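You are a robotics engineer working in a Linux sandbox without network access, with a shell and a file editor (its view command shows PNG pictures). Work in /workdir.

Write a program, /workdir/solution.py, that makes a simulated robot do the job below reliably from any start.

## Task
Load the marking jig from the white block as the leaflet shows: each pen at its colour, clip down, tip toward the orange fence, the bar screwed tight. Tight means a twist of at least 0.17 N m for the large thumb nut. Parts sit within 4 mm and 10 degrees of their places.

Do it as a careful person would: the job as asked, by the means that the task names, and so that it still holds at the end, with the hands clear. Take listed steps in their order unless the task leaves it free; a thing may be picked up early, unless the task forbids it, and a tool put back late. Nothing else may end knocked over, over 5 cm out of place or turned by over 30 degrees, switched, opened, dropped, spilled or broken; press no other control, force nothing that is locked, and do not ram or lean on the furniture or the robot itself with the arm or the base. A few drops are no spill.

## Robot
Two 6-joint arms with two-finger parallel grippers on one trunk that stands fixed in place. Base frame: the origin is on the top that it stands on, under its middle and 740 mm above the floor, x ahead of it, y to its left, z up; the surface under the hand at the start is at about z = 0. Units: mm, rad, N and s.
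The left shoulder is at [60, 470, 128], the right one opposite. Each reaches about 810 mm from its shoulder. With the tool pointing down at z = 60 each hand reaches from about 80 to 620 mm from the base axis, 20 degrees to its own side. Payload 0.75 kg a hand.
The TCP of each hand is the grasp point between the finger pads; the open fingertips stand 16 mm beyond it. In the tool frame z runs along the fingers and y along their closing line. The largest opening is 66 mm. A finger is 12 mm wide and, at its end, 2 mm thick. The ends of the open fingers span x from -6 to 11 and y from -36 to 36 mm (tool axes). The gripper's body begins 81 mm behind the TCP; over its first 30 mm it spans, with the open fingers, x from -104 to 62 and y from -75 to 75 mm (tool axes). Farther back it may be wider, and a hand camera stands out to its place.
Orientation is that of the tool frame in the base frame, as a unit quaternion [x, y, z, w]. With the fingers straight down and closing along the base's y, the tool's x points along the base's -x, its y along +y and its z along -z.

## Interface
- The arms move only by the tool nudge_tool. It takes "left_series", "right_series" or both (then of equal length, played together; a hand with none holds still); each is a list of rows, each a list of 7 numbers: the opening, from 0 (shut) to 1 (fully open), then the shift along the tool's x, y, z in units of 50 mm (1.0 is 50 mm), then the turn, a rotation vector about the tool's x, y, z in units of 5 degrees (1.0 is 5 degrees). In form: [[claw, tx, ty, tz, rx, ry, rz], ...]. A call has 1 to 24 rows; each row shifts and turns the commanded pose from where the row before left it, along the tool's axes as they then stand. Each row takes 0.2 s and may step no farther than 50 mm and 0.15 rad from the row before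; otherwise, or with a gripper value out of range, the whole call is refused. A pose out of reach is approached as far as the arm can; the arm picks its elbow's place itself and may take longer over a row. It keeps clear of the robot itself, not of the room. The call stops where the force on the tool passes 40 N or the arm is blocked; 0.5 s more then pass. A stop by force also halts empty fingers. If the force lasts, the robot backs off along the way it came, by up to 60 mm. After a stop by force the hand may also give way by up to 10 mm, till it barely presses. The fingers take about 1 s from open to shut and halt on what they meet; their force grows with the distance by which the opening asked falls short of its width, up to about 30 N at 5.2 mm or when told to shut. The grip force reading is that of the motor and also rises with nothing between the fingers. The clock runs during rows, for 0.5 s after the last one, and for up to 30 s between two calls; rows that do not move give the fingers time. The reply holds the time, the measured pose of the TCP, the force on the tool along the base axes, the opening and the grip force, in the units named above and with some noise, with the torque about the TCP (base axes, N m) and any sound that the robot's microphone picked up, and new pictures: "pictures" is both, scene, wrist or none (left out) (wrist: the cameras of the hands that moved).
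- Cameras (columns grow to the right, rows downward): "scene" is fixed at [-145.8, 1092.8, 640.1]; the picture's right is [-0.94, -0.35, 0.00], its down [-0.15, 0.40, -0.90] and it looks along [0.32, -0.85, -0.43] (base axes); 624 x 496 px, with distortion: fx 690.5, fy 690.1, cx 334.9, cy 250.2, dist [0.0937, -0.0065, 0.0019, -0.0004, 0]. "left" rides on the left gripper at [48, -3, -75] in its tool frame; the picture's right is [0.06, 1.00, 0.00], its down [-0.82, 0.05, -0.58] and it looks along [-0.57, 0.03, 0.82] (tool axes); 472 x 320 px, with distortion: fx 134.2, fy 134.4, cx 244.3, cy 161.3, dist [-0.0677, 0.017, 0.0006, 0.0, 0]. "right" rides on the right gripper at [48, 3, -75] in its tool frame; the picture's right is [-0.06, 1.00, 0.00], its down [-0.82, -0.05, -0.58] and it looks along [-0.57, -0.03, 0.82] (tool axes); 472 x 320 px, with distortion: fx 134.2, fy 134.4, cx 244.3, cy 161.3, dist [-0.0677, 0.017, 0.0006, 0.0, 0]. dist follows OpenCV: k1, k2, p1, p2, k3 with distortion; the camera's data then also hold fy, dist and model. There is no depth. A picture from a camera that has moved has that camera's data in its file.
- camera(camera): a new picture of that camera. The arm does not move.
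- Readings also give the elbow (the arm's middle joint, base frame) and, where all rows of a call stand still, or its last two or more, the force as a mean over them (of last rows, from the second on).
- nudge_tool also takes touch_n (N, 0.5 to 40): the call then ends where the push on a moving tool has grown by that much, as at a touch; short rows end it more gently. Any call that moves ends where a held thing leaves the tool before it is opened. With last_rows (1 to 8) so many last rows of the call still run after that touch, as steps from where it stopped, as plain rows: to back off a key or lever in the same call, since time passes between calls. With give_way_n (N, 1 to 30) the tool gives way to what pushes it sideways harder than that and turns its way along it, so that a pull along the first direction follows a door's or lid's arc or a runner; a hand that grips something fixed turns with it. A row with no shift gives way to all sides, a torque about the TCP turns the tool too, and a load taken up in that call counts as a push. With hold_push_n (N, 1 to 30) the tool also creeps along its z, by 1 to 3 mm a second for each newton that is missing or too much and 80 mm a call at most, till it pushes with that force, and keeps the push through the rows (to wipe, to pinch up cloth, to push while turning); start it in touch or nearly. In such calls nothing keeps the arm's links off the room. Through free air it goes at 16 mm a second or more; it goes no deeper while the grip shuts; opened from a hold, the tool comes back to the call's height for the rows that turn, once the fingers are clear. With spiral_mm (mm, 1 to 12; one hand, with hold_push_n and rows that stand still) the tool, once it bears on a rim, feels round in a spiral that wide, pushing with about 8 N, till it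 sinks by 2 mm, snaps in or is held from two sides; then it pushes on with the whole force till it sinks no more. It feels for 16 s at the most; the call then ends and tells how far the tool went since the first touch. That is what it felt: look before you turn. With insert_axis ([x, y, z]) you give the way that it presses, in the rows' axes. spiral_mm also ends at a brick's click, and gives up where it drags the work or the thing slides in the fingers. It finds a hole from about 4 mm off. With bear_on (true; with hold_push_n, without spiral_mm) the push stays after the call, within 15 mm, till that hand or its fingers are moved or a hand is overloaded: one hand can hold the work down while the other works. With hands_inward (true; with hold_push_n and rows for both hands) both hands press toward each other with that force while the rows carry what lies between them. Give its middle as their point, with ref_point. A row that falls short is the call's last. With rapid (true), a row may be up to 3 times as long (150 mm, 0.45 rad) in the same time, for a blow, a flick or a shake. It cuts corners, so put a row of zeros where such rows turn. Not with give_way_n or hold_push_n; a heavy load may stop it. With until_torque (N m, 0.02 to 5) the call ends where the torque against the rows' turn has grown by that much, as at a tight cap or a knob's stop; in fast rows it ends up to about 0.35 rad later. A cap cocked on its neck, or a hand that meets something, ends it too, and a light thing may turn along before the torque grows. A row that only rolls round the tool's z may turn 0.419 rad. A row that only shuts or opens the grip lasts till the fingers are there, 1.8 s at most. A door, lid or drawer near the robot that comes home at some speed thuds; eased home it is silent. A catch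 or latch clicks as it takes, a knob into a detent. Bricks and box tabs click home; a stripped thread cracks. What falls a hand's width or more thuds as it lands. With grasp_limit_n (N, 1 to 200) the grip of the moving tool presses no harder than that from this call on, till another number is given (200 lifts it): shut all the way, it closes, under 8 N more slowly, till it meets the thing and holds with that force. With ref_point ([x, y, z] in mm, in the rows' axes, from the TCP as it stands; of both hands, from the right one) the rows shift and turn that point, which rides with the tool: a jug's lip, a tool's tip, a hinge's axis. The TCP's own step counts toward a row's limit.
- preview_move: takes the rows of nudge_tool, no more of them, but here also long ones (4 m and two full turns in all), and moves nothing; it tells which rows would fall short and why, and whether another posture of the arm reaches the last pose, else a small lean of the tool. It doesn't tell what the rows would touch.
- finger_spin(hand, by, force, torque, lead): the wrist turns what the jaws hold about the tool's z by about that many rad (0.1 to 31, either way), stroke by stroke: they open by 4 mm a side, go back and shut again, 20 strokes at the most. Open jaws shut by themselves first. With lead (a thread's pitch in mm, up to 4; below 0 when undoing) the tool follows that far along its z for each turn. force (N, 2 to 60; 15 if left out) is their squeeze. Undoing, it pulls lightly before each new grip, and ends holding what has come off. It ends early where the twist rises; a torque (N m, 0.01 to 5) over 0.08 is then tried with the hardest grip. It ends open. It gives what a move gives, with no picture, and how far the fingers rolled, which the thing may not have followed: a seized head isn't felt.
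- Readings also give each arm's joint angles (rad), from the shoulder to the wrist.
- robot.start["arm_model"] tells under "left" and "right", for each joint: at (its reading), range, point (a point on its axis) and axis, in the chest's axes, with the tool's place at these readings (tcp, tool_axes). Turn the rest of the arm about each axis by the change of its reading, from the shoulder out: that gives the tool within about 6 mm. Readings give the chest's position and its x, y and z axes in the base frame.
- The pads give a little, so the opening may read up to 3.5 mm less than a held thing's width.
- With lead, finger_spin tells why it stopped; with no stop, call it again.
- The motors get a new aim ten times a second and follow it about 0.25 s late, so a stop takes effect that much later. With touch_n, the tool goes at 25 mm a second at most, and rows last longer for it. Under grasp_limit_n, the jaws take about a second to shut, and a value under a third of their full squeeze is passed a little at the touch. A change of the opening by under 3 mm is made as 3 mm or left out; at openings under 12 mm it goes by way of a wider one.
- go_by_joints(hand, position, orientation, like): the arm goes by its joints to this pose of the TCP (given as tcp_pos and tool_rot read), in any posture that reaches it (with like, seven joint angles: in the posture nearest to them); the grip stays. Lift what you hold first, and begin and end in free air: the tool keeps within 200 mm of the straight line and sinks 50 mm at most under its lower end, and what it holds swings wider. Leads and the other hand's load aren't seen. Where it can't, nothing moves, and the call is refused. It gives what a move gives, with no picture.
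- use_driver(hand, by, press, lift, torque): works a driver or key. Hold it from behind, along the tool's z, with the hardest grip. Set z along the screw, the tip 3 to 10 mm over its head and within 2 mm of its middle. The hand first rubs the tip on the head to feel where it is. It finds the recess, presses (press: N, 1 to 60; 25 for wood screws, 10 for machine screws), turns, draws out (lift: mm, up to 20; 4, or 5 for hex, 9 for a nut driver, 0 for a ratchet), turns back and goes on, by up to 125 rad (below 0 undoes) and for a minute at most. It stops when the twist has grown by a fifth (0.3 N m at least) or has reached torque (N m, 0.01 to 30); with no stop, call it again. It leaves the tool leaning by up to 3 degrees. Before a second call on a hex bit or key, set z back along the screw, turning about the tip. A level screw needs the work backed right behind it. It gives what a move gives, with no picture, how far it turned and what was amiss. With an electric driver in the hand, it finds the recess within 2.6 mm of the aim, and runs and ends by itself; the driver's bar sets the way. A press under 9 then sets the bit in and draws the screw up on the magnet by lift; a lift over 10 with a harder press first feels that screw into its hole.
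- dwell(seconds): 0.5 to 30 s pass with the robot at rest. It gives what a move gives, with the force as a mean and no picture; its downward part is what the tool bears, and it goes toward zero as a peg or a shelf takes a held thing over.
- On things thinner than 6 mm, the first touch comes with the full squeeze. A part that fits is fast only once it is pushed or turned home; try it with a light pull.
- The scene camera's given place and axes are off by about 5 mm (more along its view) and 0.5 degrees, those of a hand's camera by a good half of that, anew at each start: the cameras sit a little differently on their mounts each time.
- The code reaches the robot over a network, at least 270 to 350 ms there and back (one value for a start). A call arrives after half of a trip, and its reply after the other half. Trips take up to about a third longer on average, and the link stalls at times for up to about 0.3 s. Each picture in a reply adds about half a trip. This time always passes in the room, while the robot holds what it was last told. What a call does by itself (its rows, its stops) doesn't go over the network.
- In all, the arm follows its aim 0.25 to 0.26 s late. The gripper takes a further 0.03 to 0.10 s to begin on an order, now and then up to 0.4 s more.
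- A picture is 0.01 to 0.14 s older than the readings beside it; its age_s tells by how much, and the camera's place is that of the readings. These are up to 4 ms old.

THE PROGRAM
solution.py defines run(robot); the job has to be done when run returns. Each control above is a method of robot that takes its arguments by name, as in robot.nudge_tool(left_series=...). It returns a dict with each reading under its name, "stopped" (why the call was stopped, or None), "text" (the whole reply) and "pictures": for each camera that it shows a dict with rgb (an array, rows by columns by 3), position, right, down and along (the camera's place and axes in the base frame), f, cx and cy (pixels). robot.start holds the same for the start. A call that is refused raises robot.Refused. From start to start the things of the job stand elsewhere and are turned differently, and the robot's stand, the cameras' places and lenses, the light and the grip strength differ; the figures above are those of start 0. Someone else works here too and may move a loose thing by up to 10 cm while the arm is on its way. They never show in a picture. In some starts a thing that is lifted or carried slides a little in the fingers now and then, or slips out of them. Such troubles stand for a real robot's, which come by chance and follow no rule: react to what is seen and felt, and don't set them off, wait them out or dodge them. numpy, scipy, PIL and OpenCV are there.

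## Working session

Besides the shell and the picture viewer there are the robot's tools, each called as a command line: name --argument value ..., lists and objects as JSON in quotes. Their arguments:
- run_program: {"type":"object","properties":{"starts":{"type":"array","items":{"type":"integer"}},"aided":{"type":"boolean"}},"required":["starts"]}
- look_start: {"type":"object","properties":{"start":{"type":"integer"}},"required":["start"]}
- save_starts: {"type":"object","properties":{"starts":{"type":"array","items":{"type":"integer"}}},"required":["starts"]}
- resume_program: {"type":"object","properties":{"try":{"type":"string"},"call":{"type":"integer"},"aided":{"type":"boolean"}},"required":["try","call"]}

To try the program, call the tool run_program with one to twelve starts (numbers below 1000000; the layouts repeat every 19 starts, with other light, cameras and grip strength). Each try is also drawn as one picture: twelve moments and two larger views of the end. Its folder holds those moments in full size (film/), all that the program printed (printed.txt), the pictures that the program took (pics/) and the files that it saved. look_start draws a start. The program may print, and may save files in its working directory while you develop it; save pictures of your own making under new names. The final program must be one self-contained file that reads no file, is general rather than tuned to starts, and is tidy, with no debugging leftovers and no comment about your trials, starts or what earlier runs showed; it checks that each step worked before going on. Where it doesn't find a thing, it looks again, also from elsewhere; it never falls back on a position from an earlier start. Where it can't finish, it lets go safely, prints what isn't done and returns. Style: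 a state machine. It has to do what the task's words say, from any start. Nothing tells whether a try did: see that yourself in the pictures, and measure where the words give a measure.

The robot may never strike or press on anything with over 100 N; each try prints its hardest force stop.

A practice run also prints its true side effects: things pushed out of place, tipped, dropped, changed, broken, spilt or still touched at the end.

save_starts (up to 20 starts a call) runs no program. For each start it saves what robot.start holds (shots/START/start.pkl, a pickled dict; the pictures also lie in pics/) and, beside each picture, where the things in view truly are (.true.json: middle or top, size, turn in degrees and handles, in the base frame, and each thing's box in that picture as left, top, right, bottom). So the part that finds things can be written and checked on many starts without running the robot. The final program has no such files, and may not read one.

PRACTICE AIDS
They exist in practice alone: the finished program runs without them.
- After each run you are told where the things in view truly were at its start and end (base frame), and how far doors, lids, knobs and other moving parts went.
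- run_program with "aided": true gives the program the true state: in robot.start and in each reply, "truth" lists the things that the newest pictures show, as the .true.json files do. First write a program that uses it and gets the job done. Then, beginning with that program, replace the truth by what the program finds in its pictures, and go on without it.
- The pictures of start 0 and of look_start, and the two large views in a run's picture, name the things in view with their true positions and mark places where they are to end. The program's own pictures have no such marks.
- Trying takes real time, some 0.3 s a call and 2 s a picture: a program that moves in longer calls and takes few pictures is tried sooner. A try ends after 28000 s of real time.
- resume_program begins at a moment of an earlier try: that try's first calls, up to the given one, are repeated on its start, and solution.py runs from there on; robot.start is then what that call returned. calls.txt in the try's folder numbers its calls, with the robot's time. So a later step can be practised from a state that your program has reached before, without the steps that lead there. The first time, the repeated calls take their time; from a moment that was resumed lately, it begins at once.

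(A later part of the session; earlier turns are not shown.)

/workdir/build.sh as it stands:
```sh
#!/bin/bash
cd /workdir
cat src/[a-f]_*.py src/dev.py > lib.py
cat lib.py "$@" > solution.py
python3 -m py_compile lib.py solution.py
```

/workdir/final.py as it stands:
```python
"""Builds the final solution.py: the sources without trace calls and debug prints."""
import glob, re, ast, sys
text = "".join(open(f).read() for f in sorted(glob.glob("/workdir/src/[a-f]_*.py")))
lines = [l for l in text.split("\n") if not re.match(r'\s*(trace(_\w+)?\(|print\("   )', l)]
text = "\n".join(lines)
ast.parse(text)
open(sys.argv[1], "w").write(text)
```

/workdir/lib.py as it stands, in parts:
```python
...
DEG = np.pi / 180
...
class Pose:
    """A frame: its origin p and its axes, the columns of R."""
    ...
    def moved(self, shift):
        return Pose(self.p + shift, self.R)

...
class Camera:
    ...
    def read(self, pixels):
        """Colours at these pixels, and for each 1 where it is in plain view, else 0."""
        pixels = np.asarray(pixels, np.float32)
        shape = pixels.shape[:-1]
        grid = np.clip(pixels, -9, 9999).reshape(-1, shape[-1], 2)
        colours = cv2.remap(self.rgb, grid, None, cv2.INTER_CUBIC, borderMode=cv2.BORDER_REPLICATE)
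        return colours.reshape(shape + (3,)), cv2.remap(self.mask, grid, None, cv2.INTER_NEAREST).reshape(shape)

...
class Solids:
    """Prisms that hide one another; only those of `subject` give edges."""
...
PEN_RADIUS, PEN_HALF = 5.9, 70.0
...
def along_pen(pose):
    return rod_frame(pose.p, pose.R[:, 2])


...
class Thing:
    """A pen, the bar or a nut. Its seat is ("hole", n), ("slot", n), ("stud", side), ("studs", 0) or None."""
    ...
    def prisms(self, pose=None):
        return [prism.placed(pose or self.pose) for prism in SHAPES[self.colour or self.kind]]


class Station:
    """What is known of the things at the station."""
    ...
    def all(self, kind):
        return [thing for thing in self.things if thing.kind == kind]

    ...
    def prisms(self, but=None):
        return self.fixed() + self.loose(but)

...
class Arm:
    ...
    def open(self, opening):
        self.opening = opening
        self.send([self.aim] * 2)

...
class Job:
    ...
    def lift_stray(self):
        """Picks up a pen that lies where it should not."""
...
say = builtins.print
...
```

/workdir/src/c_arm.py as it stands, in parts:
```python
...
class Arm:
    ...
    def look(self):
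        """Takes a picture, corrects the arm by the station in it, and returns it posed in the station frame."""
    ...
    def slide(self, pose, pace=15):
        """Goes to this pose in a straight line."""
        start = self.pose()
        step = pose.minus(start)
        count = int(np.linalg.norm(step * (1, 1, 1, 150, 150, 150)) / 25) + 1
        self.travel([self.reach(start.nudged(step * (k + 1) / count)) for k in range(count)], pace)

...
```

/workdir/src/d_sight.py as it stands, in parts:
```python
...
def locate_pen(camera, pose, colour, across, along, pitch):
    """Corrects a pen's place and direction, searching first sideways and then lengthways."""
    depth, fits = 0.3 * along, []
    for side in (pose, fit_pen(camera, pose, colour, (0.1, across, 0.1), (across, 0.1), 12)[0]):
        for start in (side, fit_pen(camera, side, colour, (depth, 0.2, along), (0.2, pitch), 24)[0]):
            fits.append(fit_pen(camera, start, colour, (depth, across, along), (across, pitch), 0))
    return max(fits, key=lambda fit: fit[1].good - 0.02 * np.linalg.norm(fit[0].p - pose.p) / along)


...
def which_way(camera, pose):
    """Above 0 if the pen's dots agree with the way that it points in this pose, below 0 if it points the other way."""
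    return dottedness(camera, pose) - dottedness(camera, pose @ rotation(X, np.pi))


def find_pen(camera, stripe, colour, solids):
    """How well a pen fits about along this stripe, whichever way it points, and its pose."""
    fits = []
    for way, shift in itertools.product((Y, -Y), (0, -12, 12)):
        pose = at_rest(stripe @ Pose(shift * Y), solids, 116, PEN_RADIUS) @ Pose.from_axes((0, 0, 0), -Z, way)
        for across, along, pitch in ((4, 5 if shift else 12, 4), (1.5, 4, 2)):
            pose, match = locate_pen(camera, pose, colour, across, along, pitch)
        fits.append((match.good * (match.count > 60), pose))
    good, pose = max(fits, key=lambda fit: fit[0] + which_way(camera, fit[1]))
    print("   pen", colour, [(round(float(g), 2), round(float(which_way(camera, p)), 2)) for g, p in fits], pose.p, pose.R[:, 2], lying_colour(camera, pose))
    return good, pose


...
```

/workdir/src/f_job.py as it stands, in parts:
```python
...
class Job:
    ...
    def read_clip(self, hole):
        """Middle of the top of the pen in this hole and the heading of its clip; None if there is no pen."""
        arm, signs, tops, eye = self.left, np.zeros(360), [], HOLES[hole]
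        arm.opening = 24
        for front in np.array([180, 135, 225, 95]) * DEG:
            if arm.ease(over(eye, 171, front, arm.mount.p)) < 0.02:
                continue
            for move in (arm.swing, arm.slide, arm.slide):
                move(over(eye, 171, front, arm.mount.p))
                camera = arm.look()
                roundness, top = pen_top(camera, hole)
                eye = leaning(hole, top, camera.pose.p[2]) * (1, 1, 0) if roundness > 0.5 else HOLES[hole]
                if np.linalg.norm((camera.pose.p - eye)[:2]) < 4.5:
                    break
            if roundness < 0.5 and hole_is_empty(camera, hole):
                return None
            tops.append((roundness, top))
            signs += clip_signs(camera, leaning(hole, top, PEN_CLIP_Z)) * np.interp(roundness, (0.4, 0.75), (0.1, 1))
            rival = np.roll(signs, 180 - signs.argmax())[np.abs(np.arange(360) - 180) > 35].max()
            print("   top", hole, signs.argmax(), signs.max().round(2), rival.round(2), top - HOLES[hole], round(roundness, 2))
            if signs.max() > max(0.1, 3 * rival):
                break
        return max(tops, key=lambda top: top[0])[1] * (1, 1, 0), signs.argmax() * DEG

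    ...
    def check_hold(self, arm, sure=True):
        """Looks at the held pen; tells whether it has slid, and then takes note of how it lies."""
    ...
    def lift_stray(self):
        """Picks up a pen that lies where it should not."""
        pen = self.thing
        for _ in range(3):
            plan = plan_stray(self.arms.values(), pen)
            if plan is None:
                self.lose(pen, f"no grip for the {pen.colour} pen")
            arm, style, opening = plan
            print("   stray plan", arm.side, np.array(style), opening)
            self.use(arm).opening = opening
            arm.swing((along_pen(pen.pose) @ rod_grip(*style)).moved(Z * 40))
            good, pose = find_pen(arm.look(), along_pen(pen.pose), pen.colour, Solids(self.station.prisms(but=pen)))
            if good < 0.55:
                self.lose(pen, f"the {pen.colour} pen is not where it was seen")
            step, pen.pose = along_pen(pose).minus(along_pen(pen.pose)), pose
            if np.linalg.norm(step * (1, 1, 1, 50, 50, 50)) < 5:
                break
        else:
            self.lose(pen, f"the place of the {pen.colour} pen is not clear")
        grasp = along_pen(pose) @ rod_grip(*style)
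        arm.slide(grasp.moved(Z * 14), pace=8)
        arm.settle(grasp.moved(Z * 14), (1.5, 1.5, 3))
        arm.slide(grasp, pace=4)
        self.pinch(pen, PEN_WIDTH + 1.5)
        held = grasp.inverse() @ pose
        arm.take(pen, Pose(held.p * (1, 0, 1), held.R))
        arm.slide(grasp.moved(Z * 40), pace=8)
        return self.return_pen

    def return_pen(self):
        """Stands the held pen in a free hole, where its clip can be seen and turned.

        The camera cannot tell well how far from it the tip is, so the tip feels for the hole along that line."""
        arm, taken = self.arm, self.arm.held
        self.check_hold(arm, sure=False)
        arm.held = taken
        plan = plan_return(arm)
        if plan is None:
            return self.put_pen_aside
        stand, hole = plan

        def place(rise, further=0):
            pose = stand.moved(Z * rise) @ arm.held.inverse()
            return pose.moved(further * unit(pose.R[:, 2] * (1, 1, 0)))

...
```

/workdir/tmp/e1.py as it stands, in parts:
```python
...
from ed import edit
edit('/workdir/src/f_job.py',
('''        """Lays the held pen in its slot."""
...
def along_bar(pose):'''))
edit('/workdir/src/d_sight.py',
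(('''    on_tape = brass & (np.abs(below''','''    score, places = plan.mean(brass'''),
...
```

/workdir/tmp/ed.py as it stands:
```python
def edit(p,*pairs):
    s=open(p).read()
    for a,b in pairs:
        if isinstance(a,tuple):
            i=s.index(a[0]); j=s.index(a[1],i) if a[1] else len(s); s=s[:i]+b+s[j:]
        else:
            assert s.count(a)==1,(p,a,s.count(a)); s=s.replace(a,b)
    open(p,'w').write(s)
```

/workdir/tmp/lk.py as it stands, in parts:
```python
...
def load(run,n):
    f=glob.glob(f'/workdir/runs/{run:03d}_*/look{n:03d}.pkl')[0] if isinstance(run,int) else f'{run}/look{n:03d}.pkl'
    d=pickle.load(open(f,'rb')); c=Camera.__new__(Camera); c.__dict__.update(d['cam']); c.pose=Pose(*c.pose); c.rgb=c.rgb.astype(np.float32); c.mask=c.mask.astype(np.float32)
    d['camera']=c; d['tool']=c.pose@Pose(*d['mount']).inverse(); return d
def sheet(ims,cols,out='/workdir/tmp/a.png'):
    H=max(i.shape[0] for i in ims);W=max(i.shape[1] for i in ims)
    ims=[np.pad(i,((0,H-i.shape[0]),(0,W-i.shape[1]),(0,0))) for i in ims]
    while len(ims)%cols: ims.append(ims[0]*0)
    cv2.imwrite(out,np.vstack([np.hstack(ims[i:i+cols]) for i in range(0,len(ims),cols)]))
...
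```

```bash
cd /workdir && cp -r src old/src_041 && cat > tmp/t30.py <<'E'
# lift_stray looks: error of the fitted pen against truth
import sys; sys.path.insert(0,'/workdir/tmp')
from lk import *
import re, lib
lib.print=lambda *a,**k:None
from multiprocessing import Pool
def station(D):
    st=Station(); st.strip=D['strip']; st.things=[Thing(k,Pose(p,R),col,seat) for k,p,R,col,seat in D['things']]; return st
def job(a):
    d,n=a; D=load(d,n); st=station(D); c=D['camera']
    pens=[p for p in st.all('pen') if not p.seat]
    if not pens or not D['truth'] or D['held']: return None
    pen=max(pens,key=lambda p:p.pose.p[2])
    T=[t for t in D['truth'] if 'pen' in t['name'] and 'thick' in t['name']]
    if not T: return None
    good,pose=find_pen(c,along_pen(pen.pose),pen.colour,Solids(st.prisms(but=pen)))
    t=min(T,key=lambda t:np.linalg.norm(t['centre']-pose.p))
    return f"{d[-12:]:12} {n:4} {pen.colour:5} good {good:.2f} way {which_way(c,pose):.2f} err {(pose.p-t['centre']).round(1)} z {t['centre'][2]:.0f} tilt {t['tilt']} fit {np.arccos(pose.R[2,2])/DEG:.0f}"
if __name__=='__main__':
    jobs=[]
    for f in sorted(glob.glob('/workdir/runs/0[34]*/log.txt')):
        txt=open(f).read()
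        for m in list(re.finditer(r'== lift_stray.*?(?=\n==)',txt,re.S))[:7]:
            jobs+=[(f[:-8],int(x)) for x in re.findall(r'look (\d+) ',m.group(0))[:1]]
    for r in Pool(2).map(job,jobs):
        if r: say(r)
E
./build.sh && python3 tmp/t30.py > tmp/o1.txt
python3 - <<'E'
import sys; sys.path.insert(0,'/workdir/tmp')
from ed import edit
edit('/workdir/src/d_sight.py',
("    depth, fits = 0.3 * along, []","    depth, fits = min(0.3 * along, pitch), []"),
("""        for across, along, pitch in ((4, 5 if shift else 12, 4), (1.5, 4, 2)):
            pose, match = locate_pen(camera, pose, colour, across, along, pitch)
""","""        on_table = pose.p[2] < PEN_RADIUS + 1
        for across, along, pitch in ((4, 5 if shift else 12, 4), (1.5, 4, 2)):
            pose, match = locate_pen(camera, pose, colour, across, along, 0.7 if on_table else pitch)
"""))
E
./build.sh && python3 tmp/t30.py > tmp/o2.txt; paste -d'|' tmp/o1.txt <(cut -c25- tmp/o2.txt) | awk -F'|' '{a=substr($1,25); if (a!=$2) print}' | cut -c1-190; wc -l tmp/o1.txt
```

```text
041_start142   93 grey  good 0.54 way 0.06 err [-17.2   0.8  -1.6] z 5 tilt 90 fit 95|good 0.46 way 0.11 err [-19.4   0.9   0.3] z 5 tilt 90 fit 90
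041_start142  112 black good 0.88 way 0.41 err [-1.   1.8  2. ] z 5 tilt 90 fit 88|good 0.91 way 0.42 err [-1.2  1.6  1.9] z 5 tilt 90 fit 89
041_start142  141 grey  good 0.62 way 0.45 err [0.8 1.  0.7] z 5 tilt 90 fit 89|good 0.64 way 0.45 err [0.9 1.  0.8] z 5 tilt 90 fit 90
041_start148   83 grey  good 0.51 way 0.26 err [  0.  -10.8  -2.3] z 8 tilt 90 fit 87|good 0.48 way 0.26 err [ 0.1 -9.9 -2.5] z 8 tilt 90 fit 89
041_start148   94 grey  good 0.67 way 0.32 err [ 0.6 -0.2 -2.5] z 8 tilt 90 fit 90|good 0.68 way 0.32 err [ 0.6 -0.2 -2.2] z 8 tilt 90 fit 89
041_start149  235 grey  good 0.58 way 0.14 err [-1.7 -5.1  0.7] z 8 tilt 86 fit 87|good 0.52 way 0.16 err [-1.3 -4.6 -1.5] z 8 tilt 86 fit 90
041_start149  254 grey  good 0.67 way 0.21 err [ 1.2 -0.6  1.5] z 8 tilt 86 fit 95|good 0.70 way 0.13 err [-1.9 -5.3  2.1] z 8 tilt 86 fit 86
041_start150   83 grey  good 0.47 way 0.04 err [-33.5   1.   -8.7] z 5 tilt 90 fit 102|good 0.43 way 0.20 err [-9.6 -0.5  0.6] z 5 tilt 90 fit 90
041_start150  108 grey  good 0.42 way 0.33 err [-9.8 -4.3 -0.1] z 5 tilt 90 fit 93|good 0.58 way 0.45 err [ 0.3 -1.6  1.3] z 5 tilt 90 fit 90
041_start150  135 grey  good 0.50 way 0.33 err [ 0.7 -4.7 -1.8] z 5 tilt 90 fit 94|good 0.44 way 0.37 err [ 0.6 -3.6  0.3] z 5 tilt 90 fit 90
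041_start150  161 grey  good 0.55 way 0.42 err [ 0.3 -2.1 -0.2] z 5 tilt 90 fit 91|good 0.57 way 0.43 err [ 0.2 -2.1  0.7] z 5 tilt 90 fit 90
041_start150  197 grey  good 0.46 way 0.31 err [-10.2  -4.5   0.8] z 5 tilt 90 fit 94|good 0.47 way 0.40 err [ 0.3 -4.7 -0.7] z 5 tilt 90 fit 91
041_start150  226 grey  good 0.52 way 0.43 err [ 2.5 -4.4 -7.8] z 5 tilt 90 fit 85|good 0.51 way 0.40 err [ 0.5 -3.7  0.1] z 5 tilt 90 fit 90
041_start150  254 grey  good 0.58 way 0.34 err [ 0.5 -3.  -3.1] z 5 tilt 90 fit 95|good 0.48 way 0.36 err [-10.   -2.3   0.9] z 5 tilt 90 fit 90
041_start153  104 grey  good 0.48 way 0.08 err [ 3.6 11.1 -1.2] z 8 tilt 90 fit 88|good 0.51 way 0.09 err [ 3.3 10.7 -1.7] z 8 tilt 90 fit 90
041_start153  140 grey  good 0.60 way 0.31 err [ 0.2 -0.5 -2.6] z 8 tilt 90 fit 90|good 0.61 way 0.31 err [ 0.2 -0.6 -2.4] z 8 tilt 90 fit 90
041_start153  165 grey  good 0.58 way 0.27 err [ 0.5 -0.4 -0.7] z 8 tilt 90 fit 91|good 0.57 way 0.28 err [ 0.4 -0.3 -1. ] z 8 tilt 90 fit 90
041_start154  117 grey  good 0.66 way 0.20 err [ 7.9 -1.2 -1. ] z 5 tilt 90 fit 83|good 0.64 way 0.21 err [ 7.6 -2.4 -0.3] z 5 tilt 90 fit 90
47 tmp/o1.txt
```

```bash
cd /workdir && python3 - <<'E'
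import sys; sys.path.insert(0,'/workdir/tmp')
from ed import edit
edit('/workdir/src/f_job.py',
("""            good, pose = find_pen(arm.look(), along_pen(pen.pose), pen.colour, Solids(self.station.prisms(but=pen)))
            if good < 0.55:
""","""            camera = arm.look()
            good, pose = find_pen(camera, along_pen(pen.pose), pen.colour, Solids(self.station.prisms(but=pen)))
            if good + max(which_way(camera, pose), 0) < 0.57:
"""),
("""        arm, taken = self.arm, self.arm.held
        self.check_hold(arm, sure=False)
""","""        arm, taken = self.arm, self.arm.held
        arm.slide(arm.pose().moved(Z * np.clip(170 - arm.pose().p[2], 0, 35)), pace=8)
        self.check_hold(arm, sure=False)
"""))
E
cat src/c_arm.py | sed -n 1,480p
```

```text
# ----------------------------------------------------------------------------- the arms

SHOULDER = np.array([60.0, 470, 128])
JOINT_POINTS = np.array([[0, 0, 0], [0, 0, 0], [59.55, 0, 300], [59.55, 0, 500], [59.55, 0, 600], [59.55, 0, 705]])
STRETCHED_TCP = np.array([59.55, 0, 799.8])
MOVING_JOINTS = [0, 1, 3, 4, 5, 6]
JOINT_LOW = np.array([-3.03, -1.79, 0.06, -3.03, -1.81, -3.03])
JOINT_HIGH = np.array([3.03, 1.2, 3.08, 3.03, 2.18, 3.03])
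FULL_OPENING = 66.0
CAMERA_MOUNTS = {"left": Pose((47.58, -2.75, -74.49), turn((-0.4898, -0.4612, 1.4597))),
                 "right": Pose((47.62, 2.89, -75.85), turn((-0.469, -0.4977, 1.5746)))}
# One finger in the tool frame, y counted from its pad: sharp edges of its outline, and all that it hides.
FINGER_EDGES = [((9.91, 2.65, 11.54), (16.99, 20.87, -26.44), 14), ((1.07, -0.01, 15.98), (6.99, 0.16, 16.45), 3),
                ((-22.83, 6.05, -43.39), (-2.13, 0.27, 12.54), 20), ((25.36, 17.45, -43.83), (25.66, 22.73, -43.68), 4)]
FINGER_OUTLINE = np.array([(-0.9, 0, 15.8), (9, 0.2, 16.6), (18.4, 24.5, -34), (26, 25.4, -43.6), (26, 26, -50),
                           (22, 27, -57), (20, 28, -69), (0, 28, -85), (-25, 0, -85), (-25.3, 3, -58),
                           (-25.3, 6.7, -50)])


def lattice(corners, gap=12.0):
    """Points about `gap` apart on all lines between these corners."""
    corners = np.asarray(corners, float)
    points = np.vstack([np.linspace(a, b, int(np.linalg.norm(a - b) / gap) + 2)
                        for i, a in enumerate(corners) for b in corners[:i]])
    return points[np.unique((points / (0.6 * gap)).round(), axis=0, return_index=True)[1]]


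def block_points(xs, ys, zs):
    return lattice([(x, y, z) for x in xs for y in ys for z in zs], 20)


FINGER_POINTS = np.vstack([
    lattice([(-1, 0, 16), (9, 0, 16), (9, 2, 16), (-1, 2, 16), (18, 25, -34), (-20, 22, -36)], 7),
    block_points((-25, 26), (5, 27), (-43, -70))])
HAND_POINTS = np.vstack([
    block_points((-25, 25), (-75, 75), (-72, -105)), block_points((46, 66), (-12, 12), (-74, -94)),
    block_points((-108, -50), (-21, 21), (-95, -138)), block_points((-30, 30), (-30, 30), (-110, -225))])
# How far the aim must lead each joint as it falls or rises (the shoulder's per metre of reach), and the doubt in that.
FRICTION = np.array([[-0.0025, -0.095, -0.013, -0.003, -0.005, -0.003], [0.0025, -0.006, 0.003, 0.003, 0.004, 0.003]])
FRICTION_DOUBT = np.array([0.003, 0.04, 0.012, 0.004, 0.008, 0.004])


def robot_body(berth):
    """The camera pole and the arms' feet in the base frame, as wide as the arms shun them, and this much wider."""
    mast = [(33 + berth) * heading(k * np.pi / 4) + Z * 100 for k in range(8)]
    body = [post(0, 0, 62 + berth, (0, 60), "black"), post(0, 0, 53 + berth, (60, 125), "black"),
            Prism(mast, np.array([-200, 0, 600]), "black")]
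    return body + [post(SHOULDER[0], side * SHOULDER[1], radius + berth, (0, top), "black")
                   for side in (1, -1) for radius, top in ((102, 110), (62, 170))]


def hand_points(opening):
    finger = FINGER_POINTS + Y * opening / 2
    return np.vstack([finger, finger * (1, -1, 1), HAND_POINTS])


class Chain:
    """Kinematics of one arm in the base frame."""

    def __init__(self, side):
        self.sign = -1 if side == "left" else 1
        self.shoulder = SHOULDER * (1, -self.sign, 1)
        self.axes = np.array([Z * self.sign, Y, Y, Z * self.sign, Y, Z * self.sign])

    def links(self, q):
        """Pose of the tool, and a point on each joint's axis with that axis."""
        link, points, axes = Pose(self.shoulder), [], []
        for axis, point, angle in zip(self.axes, JOINT_POINTS, q):
            points.append(link.outer(point))
            axes.append(link.R @ axis)
            rotation = turn(axis * angle)
            link = link @ Pose(point - rotation @ point, rotation)
        return link @ Pose(STRETCHED_TCP), np.array(points), np.array(axes)

    def tool(self, q):
        return self.links(q)[0]

    def jacobian(self, q):
        tool, points, axes = self.links(q)
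        return np.vstack([np.cross(axes, tool.p - points).T, axes.T])

    def joints(self, tool):
        """Joint angles for this pose, with the elbow up and the wrist bent down; None if it is too far."""
        wrist = tool.outer((0, 0, -199.8)) - self.shoulder
        upper, kink = np.hypot(59.55, 300), np.arctan2(59.55, 300)
        bend = (wrist @ wrist - upper ** 2 - 300 ** 2) / (600 * upper)
        if abs(bend) > 0.995:
            return None
        bend, bearing = np.arccos(bend), np.arctan2(wrist[1], wrist[0])
        lift = (np.arctan2(np.hypot(*wrist[:2]), wrist[2]) - kink
                - np.arctan2(300 * np.sin(bend), upper + 300 * np.cos(bend)))
        forearm = turn(Z * bearing) @ turn(Y * (lift + bend + kink))
        a, b, c = Rotation.from_matrix(forearm.T @ tool.R).as_euler("ZYZ")
        return np.array([self.sign * bearing, lift, bend + kink, self.sign * a, b, self.sign * c])


def joint_gap(a, b):
    """Roughly how far the hand moves between two sets of joint angles."""
    return np.linalg.norm((a - b) * (450, 450, 400, 200, 220, 100))


def find_way(start, goal, clear, lifts):
    """Corners of a clear way in joint space: from either end grows a tree, first straight up, then at random."""
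    chance = np.random.default_rng(0)
    low = np.maximum(np.minimum(start, goal) - (0.2, 0.6, 0.6, 0.3, 0.4, 0.1), JOINT_LOW)
    high = np.minimum(np.maximum(start, goal) + (0.2, 0.1, 0.1, 0.3, 0.4, 0.1), JOINT_HIGH)
    trees = [[start]], [[goal]]
    way = [start, goal] if clear(start, goal) else None
    for k in range(1200):
        if way:
            break
        own, other, seeds = trees[k % 2], trees[1 - k % 2], lifts[k % 2]
        wish = seeds[k // 2] if k // 2 < len(seeds) and seeds[k // 2] is not None else chance.uniform(low, high)
        branch = min(own, key=lambda path: joint_gap(path[-1], wish))
        node = branch[-1] + (wish - branch[-1]) * min(1, 150 / joint_gap(branch[-1], wish))
        if clear(branch[-1], node):
            own.append(branch + [node])
            back = min(other, key=lambda path: joint_gap(path[-1], node))
            if clear(node, back[-1]):
                way = (own[-1] + back[::-1])[::1 - 2 * (k % 2)]
    for _ in range(2 if way and len(way) > 2 else 0):
        rest, way = [way[0]] + [q for a, b in zip(way, way[1:]) for q in ((a + b) / 2, b)], []
        while rest:
            far = next((k for k in range(len(rest) - 1, 0, -1) if clear(way[0], rest[k])), 0) if way else 0
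            way, rest = [rest[far]] + way, rest[far + 1:]
    return way


class Arm:
    """An arm that learns from its camera where it truly is, and from its readings how it trails its aim."""

    STRAY = spread(0.9, 0.25)       # what fixed joint offsets leave unexplained

    def __init__(self, robot, side, station):
        self.robot, self.side, self.station, self.chain = robot, side, station, Chain(side)
        self.note(robot.start)
        self.aim = self.q.copy()
        self.opening = self.width
        self.mount = CAMERA_MOUNTS[side]
        # Shift of the base, offsets of the six joints, and the stray of the tool near the last picture.
        self.error = np.zeros(15)
        self.error_cov = np.diag(np.r_[150, 150, 3, 0.3, [0.05] * 5, [0] * 6] ** 2)
        self.error_cov[9:, 9:] = self.STRAY
        self.seen_at = self.q.copy()
        self.oriented = self.located = False    # whether any picture, and the last one, showed where the station is
        self.friction = FRICTION.copy()
        self.direction = np.zeros(6)
        self.berth = 0                          # grows whenever the arm has shied from the robot's own body
        self.load, self.held = None, None       # the thing in the fingers, and its pose in the tool frame

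    def call(self, control, **arguments):
        try:
            return getattr(self.robot, control)(**arguments)
        except self.robot.Refused as refusal:
            raise Trouble(f"{control} was refused: {refusal}") from refusal

    def note(self, reply):
        """Takes the readings of a reply; the tool's place makes up for the rounding of the joint angles."""
        self.q = np.array(reply[self.side + "_joint angles"])[MOVING_JOINTS]
        read = Pose(reply[self.side + "_tcp_pos"], Rotation.from_quat(reply[self.side + "_tool_rot"]).as_matrix())
        jacobian = self.chain.jacobian(self.q)[:3]
        self.q += np.linalg.solve(jacobian.T @ jacobian + 300 ** 2 * np.eye(6),
                                  jacobian.T @ (read.p - self.chain.tool(self.q).p))
        self.width = reply[self.side + "_gripper_width"]
        self.reply = reply

    # ---- where the tool truly is

    def nearness(self, q):
        return np.exp(-np.linalg.norm(q - self.seen_at) / 1.2)

    def pose(self, q=None):
        q = self.q if q is None else q
        return self.chain.tool(q + self.error[3:9]).moved(self.error[:3]).nudged(self.error[9:] * self.nearness(q))

    def solve(self, pose):
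        """The joint readings at which the tool truly has this pose; None if there are none."""
        stray = np.zeros(6)
        for _ in range(3):
            q = self.chain.joints(pose.nudged(-stray).moved(-self.error[:3]))
            if q is None:
                return None
            q = q - self.error[3:9]
            stray = self.error[9:] * self.nearness(q)
        return q if (q > JOINT_LOW).all() and (q < JOINT_HIGH).all() else None

    def picture(self):
        """A new picture, posed in the tool frame, with the fingers masked."""
        camera = Camera(self.call("camera", camera=self.side)["pictures"][self.side]).at(self.mount)
        for side in (1, -1):
            camera.hide((FINGER_OUTLINE + Y * self.width / 2) * (1, side, 1), 3)
        camera.hide([(0, -90, -69), (0, 90, -69), (0, 90, -110), (0, -90, -110)])
        return camera

    def fit_mount(self, camera):
        """Finds where the camera sits on the hand from the outline of the fingers."""
        points, directions = [], []
        for start, end, count in FINGER_EDGES:
            for side in (1, -1):
                points += list((np.linspace(start, end, count) + Y * self.width / 2) * (1, side, 1))
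                directions += [np.subtract(start, end) * (side, 1, side)] * count
        points, directions = np.array(points), np.array(directions)
        self.mount = locate_camera(camera.at(CAMERA_MOUNTS[self.side]),
                                   lambda seen, _: Edges(seen, points, directions, np.ones_like(points)),
                                   spread(2.5, 0.25), 30)[0].pose

    def sensitivity(self):
        """How the camera's pose changes with each part of the error."""
        lever = np.eye(6)
        lever[:3, 3:] = np.cross(np.eye(3), self.pose().R @ self.mount.p).T
        return lever @ np.hstack([np.eye(6)[:, :3], self.chain.jacobian(self.q + self.error[3:9]), np.eye(6)])

    def forget(self):
        """Lets the stray fade by how far the arm has gone since the last picture."""
        fade = np.r_[np.ones(9), np.full(6, 0.95 * self.nearness(self.q))]
        self.error, self.error_cov = self.error * fade, self.error_cov * np.outer(fade, fade)
        self.error_cov[9:, 9:] += (1 - fade[-1] ** 2) * self.STRAY
        self.seen_at = self.q.copy()

    def learn(self, camera, cov):
        """Iterated Kalman update of the error from a located camera."""
        before = self.error.copy()
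        for _ in range(4):
            slopes = self.sensitivity()
            gain = self.error_cov @ slopes.T @ np.linalg.inv(slopes @ self.error_cov @ slopes.T + cov)
            self.error = before + gain @ (camera.pose.minus(self.pose() @ self.mount) + slopes @ (self.error - before))
        self.error_cov = self.error_cov - gain @ slopes @ self.error_cov

    def look(self):
        """Takes a picture, corrects the arm by the station in it, and returns it posed in the station frame."""
        camera = self.picture()
        plain = camera.mask
        for prism in self.carried():
            camera.hide_prism(prism)
        self.forget()
        camera = camera.at(self.pose() @ self.mount)
        if not self.oriented:
            located, match = self.station.find(camera)
        else:
            slopes = self.sensitivity()
            located, match = self.station.locate(camera, 3 * slopes @ self.error_cov @ slopes.T + spread(0.5, 0.15), 16)
        self.located = match.count >= 50 and match.good >= 0.5
        trace(self, camera, located, match)
        if self.located:
            self.oriented = True
            self.learn(located, 2 * match.cov + spread(0.12, 0.03))
        camera = camera.at(self.pose() @ self.mount)
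        camera.mask = plain
        return camera

    # ---- moving

    def trail(self, q, direction):
        """How far the aim must lead each joint that moves in this direction."""
        reach = np.hypot(*(self.chain.tool(q).outer((0, 0, -100)) - self.chain.shoulder)[:2]) / 1000
        scale = np.array([1, reach, 1, 1, 1, 1])
        return np.where(direction > 0, self.friction[1], np.where(direction < 0, self.friction[0], 0)) * scale, scale

    def rows(self, aims):
        """Rows of nudge_tool that lead the aim through these joint angles."""
        rows, last = [], self.chain.tool(self.aim)
        for aim in aims:
            pose = self.chain.tool(aim)
            step = (last.inverse() @ pose).minus(Pose(np.zeros(3)))
            rows.append([min(self.opening / FULL_OPENING, 1), *(step[:3] / 50), *(step[3:] / (5 * DEG))])
            last = pose
        return [[float(value) for value in row] for row in rows]

    def strides(self, a, b):
        """How many rows it takes from one aim to the next."""
        step = self.chain.tool(b).minus(self.chain.tool(a))
        return int(max(np.linalg.norm(step[:3]) / 46, np.linalg.norm(step[3:]) / 0.14)) + 1

    def nudge(self, rows, aim, **options):
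        """Runs rows that end at this aim; tells whether they ran to their end. Only a twist may stop them."""
        self.note(self.call("nudge_tool", **{self.side + "_series": rows}, **options))
        stopped = self.reply["stopped"]
        if "out of reach" in self.reply["text"]:
            stopped = f"the {self.side} hand fell short of its aim"
            self.berth += 6 * ("body" in self.reply["text"])
        self.aim = (self.q if stopped else aim).copy()
        trace_move(self, aim)
        if stopped and not ("until_torque" in options and "torque" in stopped):
            self.wake()
            raise Trouble(stopped)
        return not stopped

    def send(self, aims, **options):
        aims = [q for a, b in zip([self.aim] + aims, aims) for q in np.linspace(a, b, self.strides(a, b) + 1)[1:]]
        for first in range(0, len(aims), 24):
            part = aims[first:first + 24]
            self.nudge(self.rows(part), part[-1], **options)

    def lead(self, path):
        """The aims that take the joints along a path, each leading by the friction that it meets."""
        aims, last, lead = [], self.q, self.aim - self.q
        for q in path:
            moving = np.abs(q - last) > 0.0004
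            self.direction = np.where(moving, np.sign(q - last), self.direction)
            lead = np.where(moving, self.trail(q, self.direction)[0], lead)
            aims.append(q + lead)
            last = q
        return aims

    def paced(self, corners, pace):
        """Joint angles row by row along straight lines in joint space, easing in and out."""
        fine = np.vstack([corners[0]] + [np.linspace(a, b, 9)[1:] for a, b in zip(corners, corners[1:])])
        poses = [self.chain.tool(q) for q in fine]
        steps = np.array([b.minus(a) for a, b in zip(poses, poses[1:])])
        cost = np.max([np.linalg.norm(steps[:, :3], axis=1) / pace, np.abs(np.diff(fine, axis=0)).max(1) / 0.15,
                       np.linalg.norm(steps[:, 3:], axis=1) / 0.125], axis=0)
        cost = np.r_[0, np.cumsum(cost + 1e-9)]
        count = int(np.ceil(cost[-1])) + 2
        speed = np.minimum(np.minimum(np.arange(count) + 1, np.arange(count, 0, -1)), 2.5)
        marks = np.cumsum(speed) / speed.sum() * cost[-1]
        return np.array([np.interp(marks, cost, joint) for joint in fine.T]).T

    def reach(self, pose):
        q = self.solve(pose)
        if q is None:
            raise Trouble(f"the {self.side} hand cannot reach {pose.p.round()}")
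        return q

    def travel(self, corners, pace=30):
        """Goes through these joint angles and learns the friction from where it comes to rest."""
        path = self.paced([self.q] + list(corners), pace)
        aims = self.lead(path)
        self.send(aims + aims[-1:])
        steady = (path[-1] - path[max(len(path) - 6, 0)]) * self.direction > 0.012
        self.learn_friction(steady & (np.abs(self.q - path[-1]) < 0.03), 0.15)

    def learn_friction(self, joints, rate):
        """Takes note of how far these joints, which have just come to rest, trail their aim."""
        trailing = (self.aim - self.q) / self.trail(self.q, self.direction)[1]
        telling = joints & (self.direction == [[-1], [1]])
        self.friction = np.clip(self.friction + rate * telling * (trailing - self.friction),
                                FRICTION - FRICTION_DOUBT, FRICTION + FRICTION_DOUBT)

    def carried(self):
        return self.load.prisms(self.held) if self.load else []

    def outline(self):
        """Points on the hand and its load in the tool frame."""
        return np.vstack([hand_points(max(self.opening, self.width))] + [lattice(p.corners, 8) for p in self.carried()])

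    def obstacles(self, but=None):
        body = [prism.placed(Pose(self.error[:3])) for prism in robot_body(self.berth)]
        return Solids(self.station.obstacles(but) + body)

    def ease(self, *poses):
        """How far the joints stay from their limits and from awkward postures at these poses."""
        qs = [self.solve(pose) for pose in poses]
        if any(q is None for q in qs):
            return -1.0
        qs = np.array(qs)
        return min((qs - JOINT_LOW).min(), (JOINT_HIGH - qs).min(), qs[:, 2].min() - 0.5, qs[:, 4].min() - 0.3)

    def swing(self, pose, pace=40):
        """Goes to this pose by the joints, on a way that keeps the hand and its load clear."""
        if not self.load:
            with contextlib.suppress(Trouble):
                self.anchor()
        goal, obstacles, points = self.reach(pose), self.obstacles(), self.outline()
        ends = [self.pose().outer(points), pose.outer(points)]
        spare = [np.minimum(obstacles.clearance(end), 4) - 1 for end in ends]

        def clear(a, b):
            """Whether the way keeps a berth that grows with the distance from either end."""
            for q in np.linspace(a, b, int(joint_gap(a, b) / 14) + 2)[::-1]:
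                there = self.pose(q).outer(points)
                needed = [room + 0.15 * np.linalg.norm(there - end, axis=1) for room, end in zip(spare, ends)]
                if (obstacles.clearance(there) < np.minimum(np.min(needed, 0), 22)).any():
                    return False
            return True

        lifts = [[self.solve(end.moved(Z * rise)) for rise in (20, 45, 80, 120)] for end in (self.pose(), pose)]
        way = find_way(self.q, goal, clear, lifts)
        if way is None:
            raise Trouble(f"the {self.side} hand finds no clear way to {pose.p.round()}")
        self.travel(way[1:], pace)

    def slide(self, pose, pace=15):
        """Goes to this pose in a straight line."""
        start = self.pose()
        step = pose.minus(start)
        count = int(np.linalg.norm(step * (1, 1, 1, 150, 150, 150)) / 25) + 1
        self.travel([self.reach(start.nudged(step * (k + 1) / count)) for k in range(count)], pace)

    def wriggle(self, pose):
        """Creeps to this pose while the shoulder and the wrist sway, so that holes find their pins."""
        rows = np.arange(1, 37)
        path = np.linspace(self.q, self.reach(pose), len(rows) + 1)[1:]
        for joint, sway, period in ((0, 0.003, 6), (4, 0.006, 9)):
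            path[:, joint] += sway * np.minimum(rows / 15, 1) * np.sin(2 * np.pi * rows / period)
        self.send(self.lead(path))

    def settle(self, pose, within=(1.0, 1.0, 1.5), degrees=(1.2, 1.2, 1.2), tries=6):
        """Nudges the tool until it is this near to the pose, along and about the station's axes."""
        goal, weights = self.reach(pose), 1 / np.r_[within, np.multiply(degrees, DEG)]
        for _ in range(tries):
            miss, start = pose.minus(self.pose()), self.q
            if (np.abs(miss * weights) < 1).all():
                break
            slopes = self.chain.jacobian(start) * weights[:, None]
            step = np.linalg.solve(slopes.T @ slopes + np.eye(6) / 0.03 ** 2, slopes.T @ (miss * weights))
            needed = np.linalg.norm(slopes * step, axis=0) > 0.35
            self.direction = np.where(needed, np.sign(step), self.direction)
            fresh, harder = start + step + self.trail(goal, self.direction)[0], self.aim + 0.5 * step
            pushed = np.where(step > 0, np.maximum(fresh, harder), np.minimum(fresh, harder))
            aim = np.where(needed, np.clip(pushed, fresh - FRICTION_DOUBT, fresh + FRICTION_DOUBT), self.aim)
            self.send([aim, aim])
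            self.learn_friction(needed & ((self.q - start) * self.direction > 0.002), 0.4)
            trace_settle(self, pose, miss)

    def steady(self):
        """Puts the aim midway in the joints' friction, so that the tool stays put as its load changes."""
        self.send([self.q + self.friction.mean(0) * self.trail(self.q, self.direction)[1]])

    def anchor(self):
        """Gives the aim anew as a whole, since rows are steps whose small errors add up."""
        tool = self.chain.tool(self.aim)
        self.note(self.call("go_by_joints", hand=self.side, position=tool.p.tolist(),
                            orientation=Rotation.from_matrix(tool.R).as_quat().tolist(),
                            like=np.insert(self.aim, 2, 0).tolist()))

    def wake(self):
        """Takes up a known aim a little above where the tool is."""
        self.aim = self.q - (0, 0.04, 0, 0, 0, 0)
        self.anchor()

    def roll(self, angle, stride, **options):
        """Rolls the tool about its own z; tells whether it got there."""
        count = int(abs(angle) / stride) + 1
        row = [self.opening / FULL_OPENING, 0, 0, 0, 0, 0, float(angle / count / (5 * DEG))]
        for first in range(0, count, 24):
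            rows = [row] * min(24, count - first)
            if not self.nudge(rows, self.aim + np.eye(6)[5] * self.chain.sign * angle * len(rows) / count, **options):
                return False
        return True

    def overlook(self, target, distance):
        """Looks at the target from this far, as nearly from above as the arm can; None if it cannot."""
        away = unit((target - self.error[:3] - self.chain.shoulder) * (1, 1, 0))
        obstacles, points = self.obstacles(), self.outline()
        for tilt in np.arange(0, 37, 12) * DEG:
            for front in (-X, Y, -Y):
                axes = Pose.from_axes(target, front, away * np.sin(tilt) - Z * np.cos(tilt))
                pose = axes @ Pose(-self.mount.p - Z * distance)
                if self.ease(pose) > 0.08 and obstacles.clearance(pose.outer(points)).min() > 15:
                    self.swing(pose)
                    return self.look()
        return None

    # ---- holding

    def shut(self, *widths, force=200):
        """Shuts the fingers on a thing that should have one of these widths."""
        self.opening = 0
        self.send([self.aim] * 2, grasp_limit_n=force)
        if min(abs(self.width - width) for width in widths) > 3.5:
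            raise Trouble(f"the {self.side} fingers shut to {self.width} mm instead of {widths[0]}")

    def open(self, opening):
        self.opening = opening
        self.send([self.aim] * 2)

    def take(self, thing, held):
        self.station.things.remove(thing)
        self.load, self.held, thing.seat = thing, held, None

    def leave(self, opening, pose, seat=None):
        """Lets go of the load, which then has this pose."""
        self.open(opening)
        thing, self.load = self.load, None
        thing.pose, thing.seat = pose, seat
        self.station.things.append(thing)
```

```bash
cd /workdir && python3 final.py tmp/fin.py && python3 tmp/lint.py tmp/fin.py; awk 'length>120{print FILENAME": "FNR": "length}' tmp/fin.py; wc -l tmp/fin.py; ./build.sh
```

```text
unused run
undefined {'force'}
no docstring []
2515 tmp/fin.py
```

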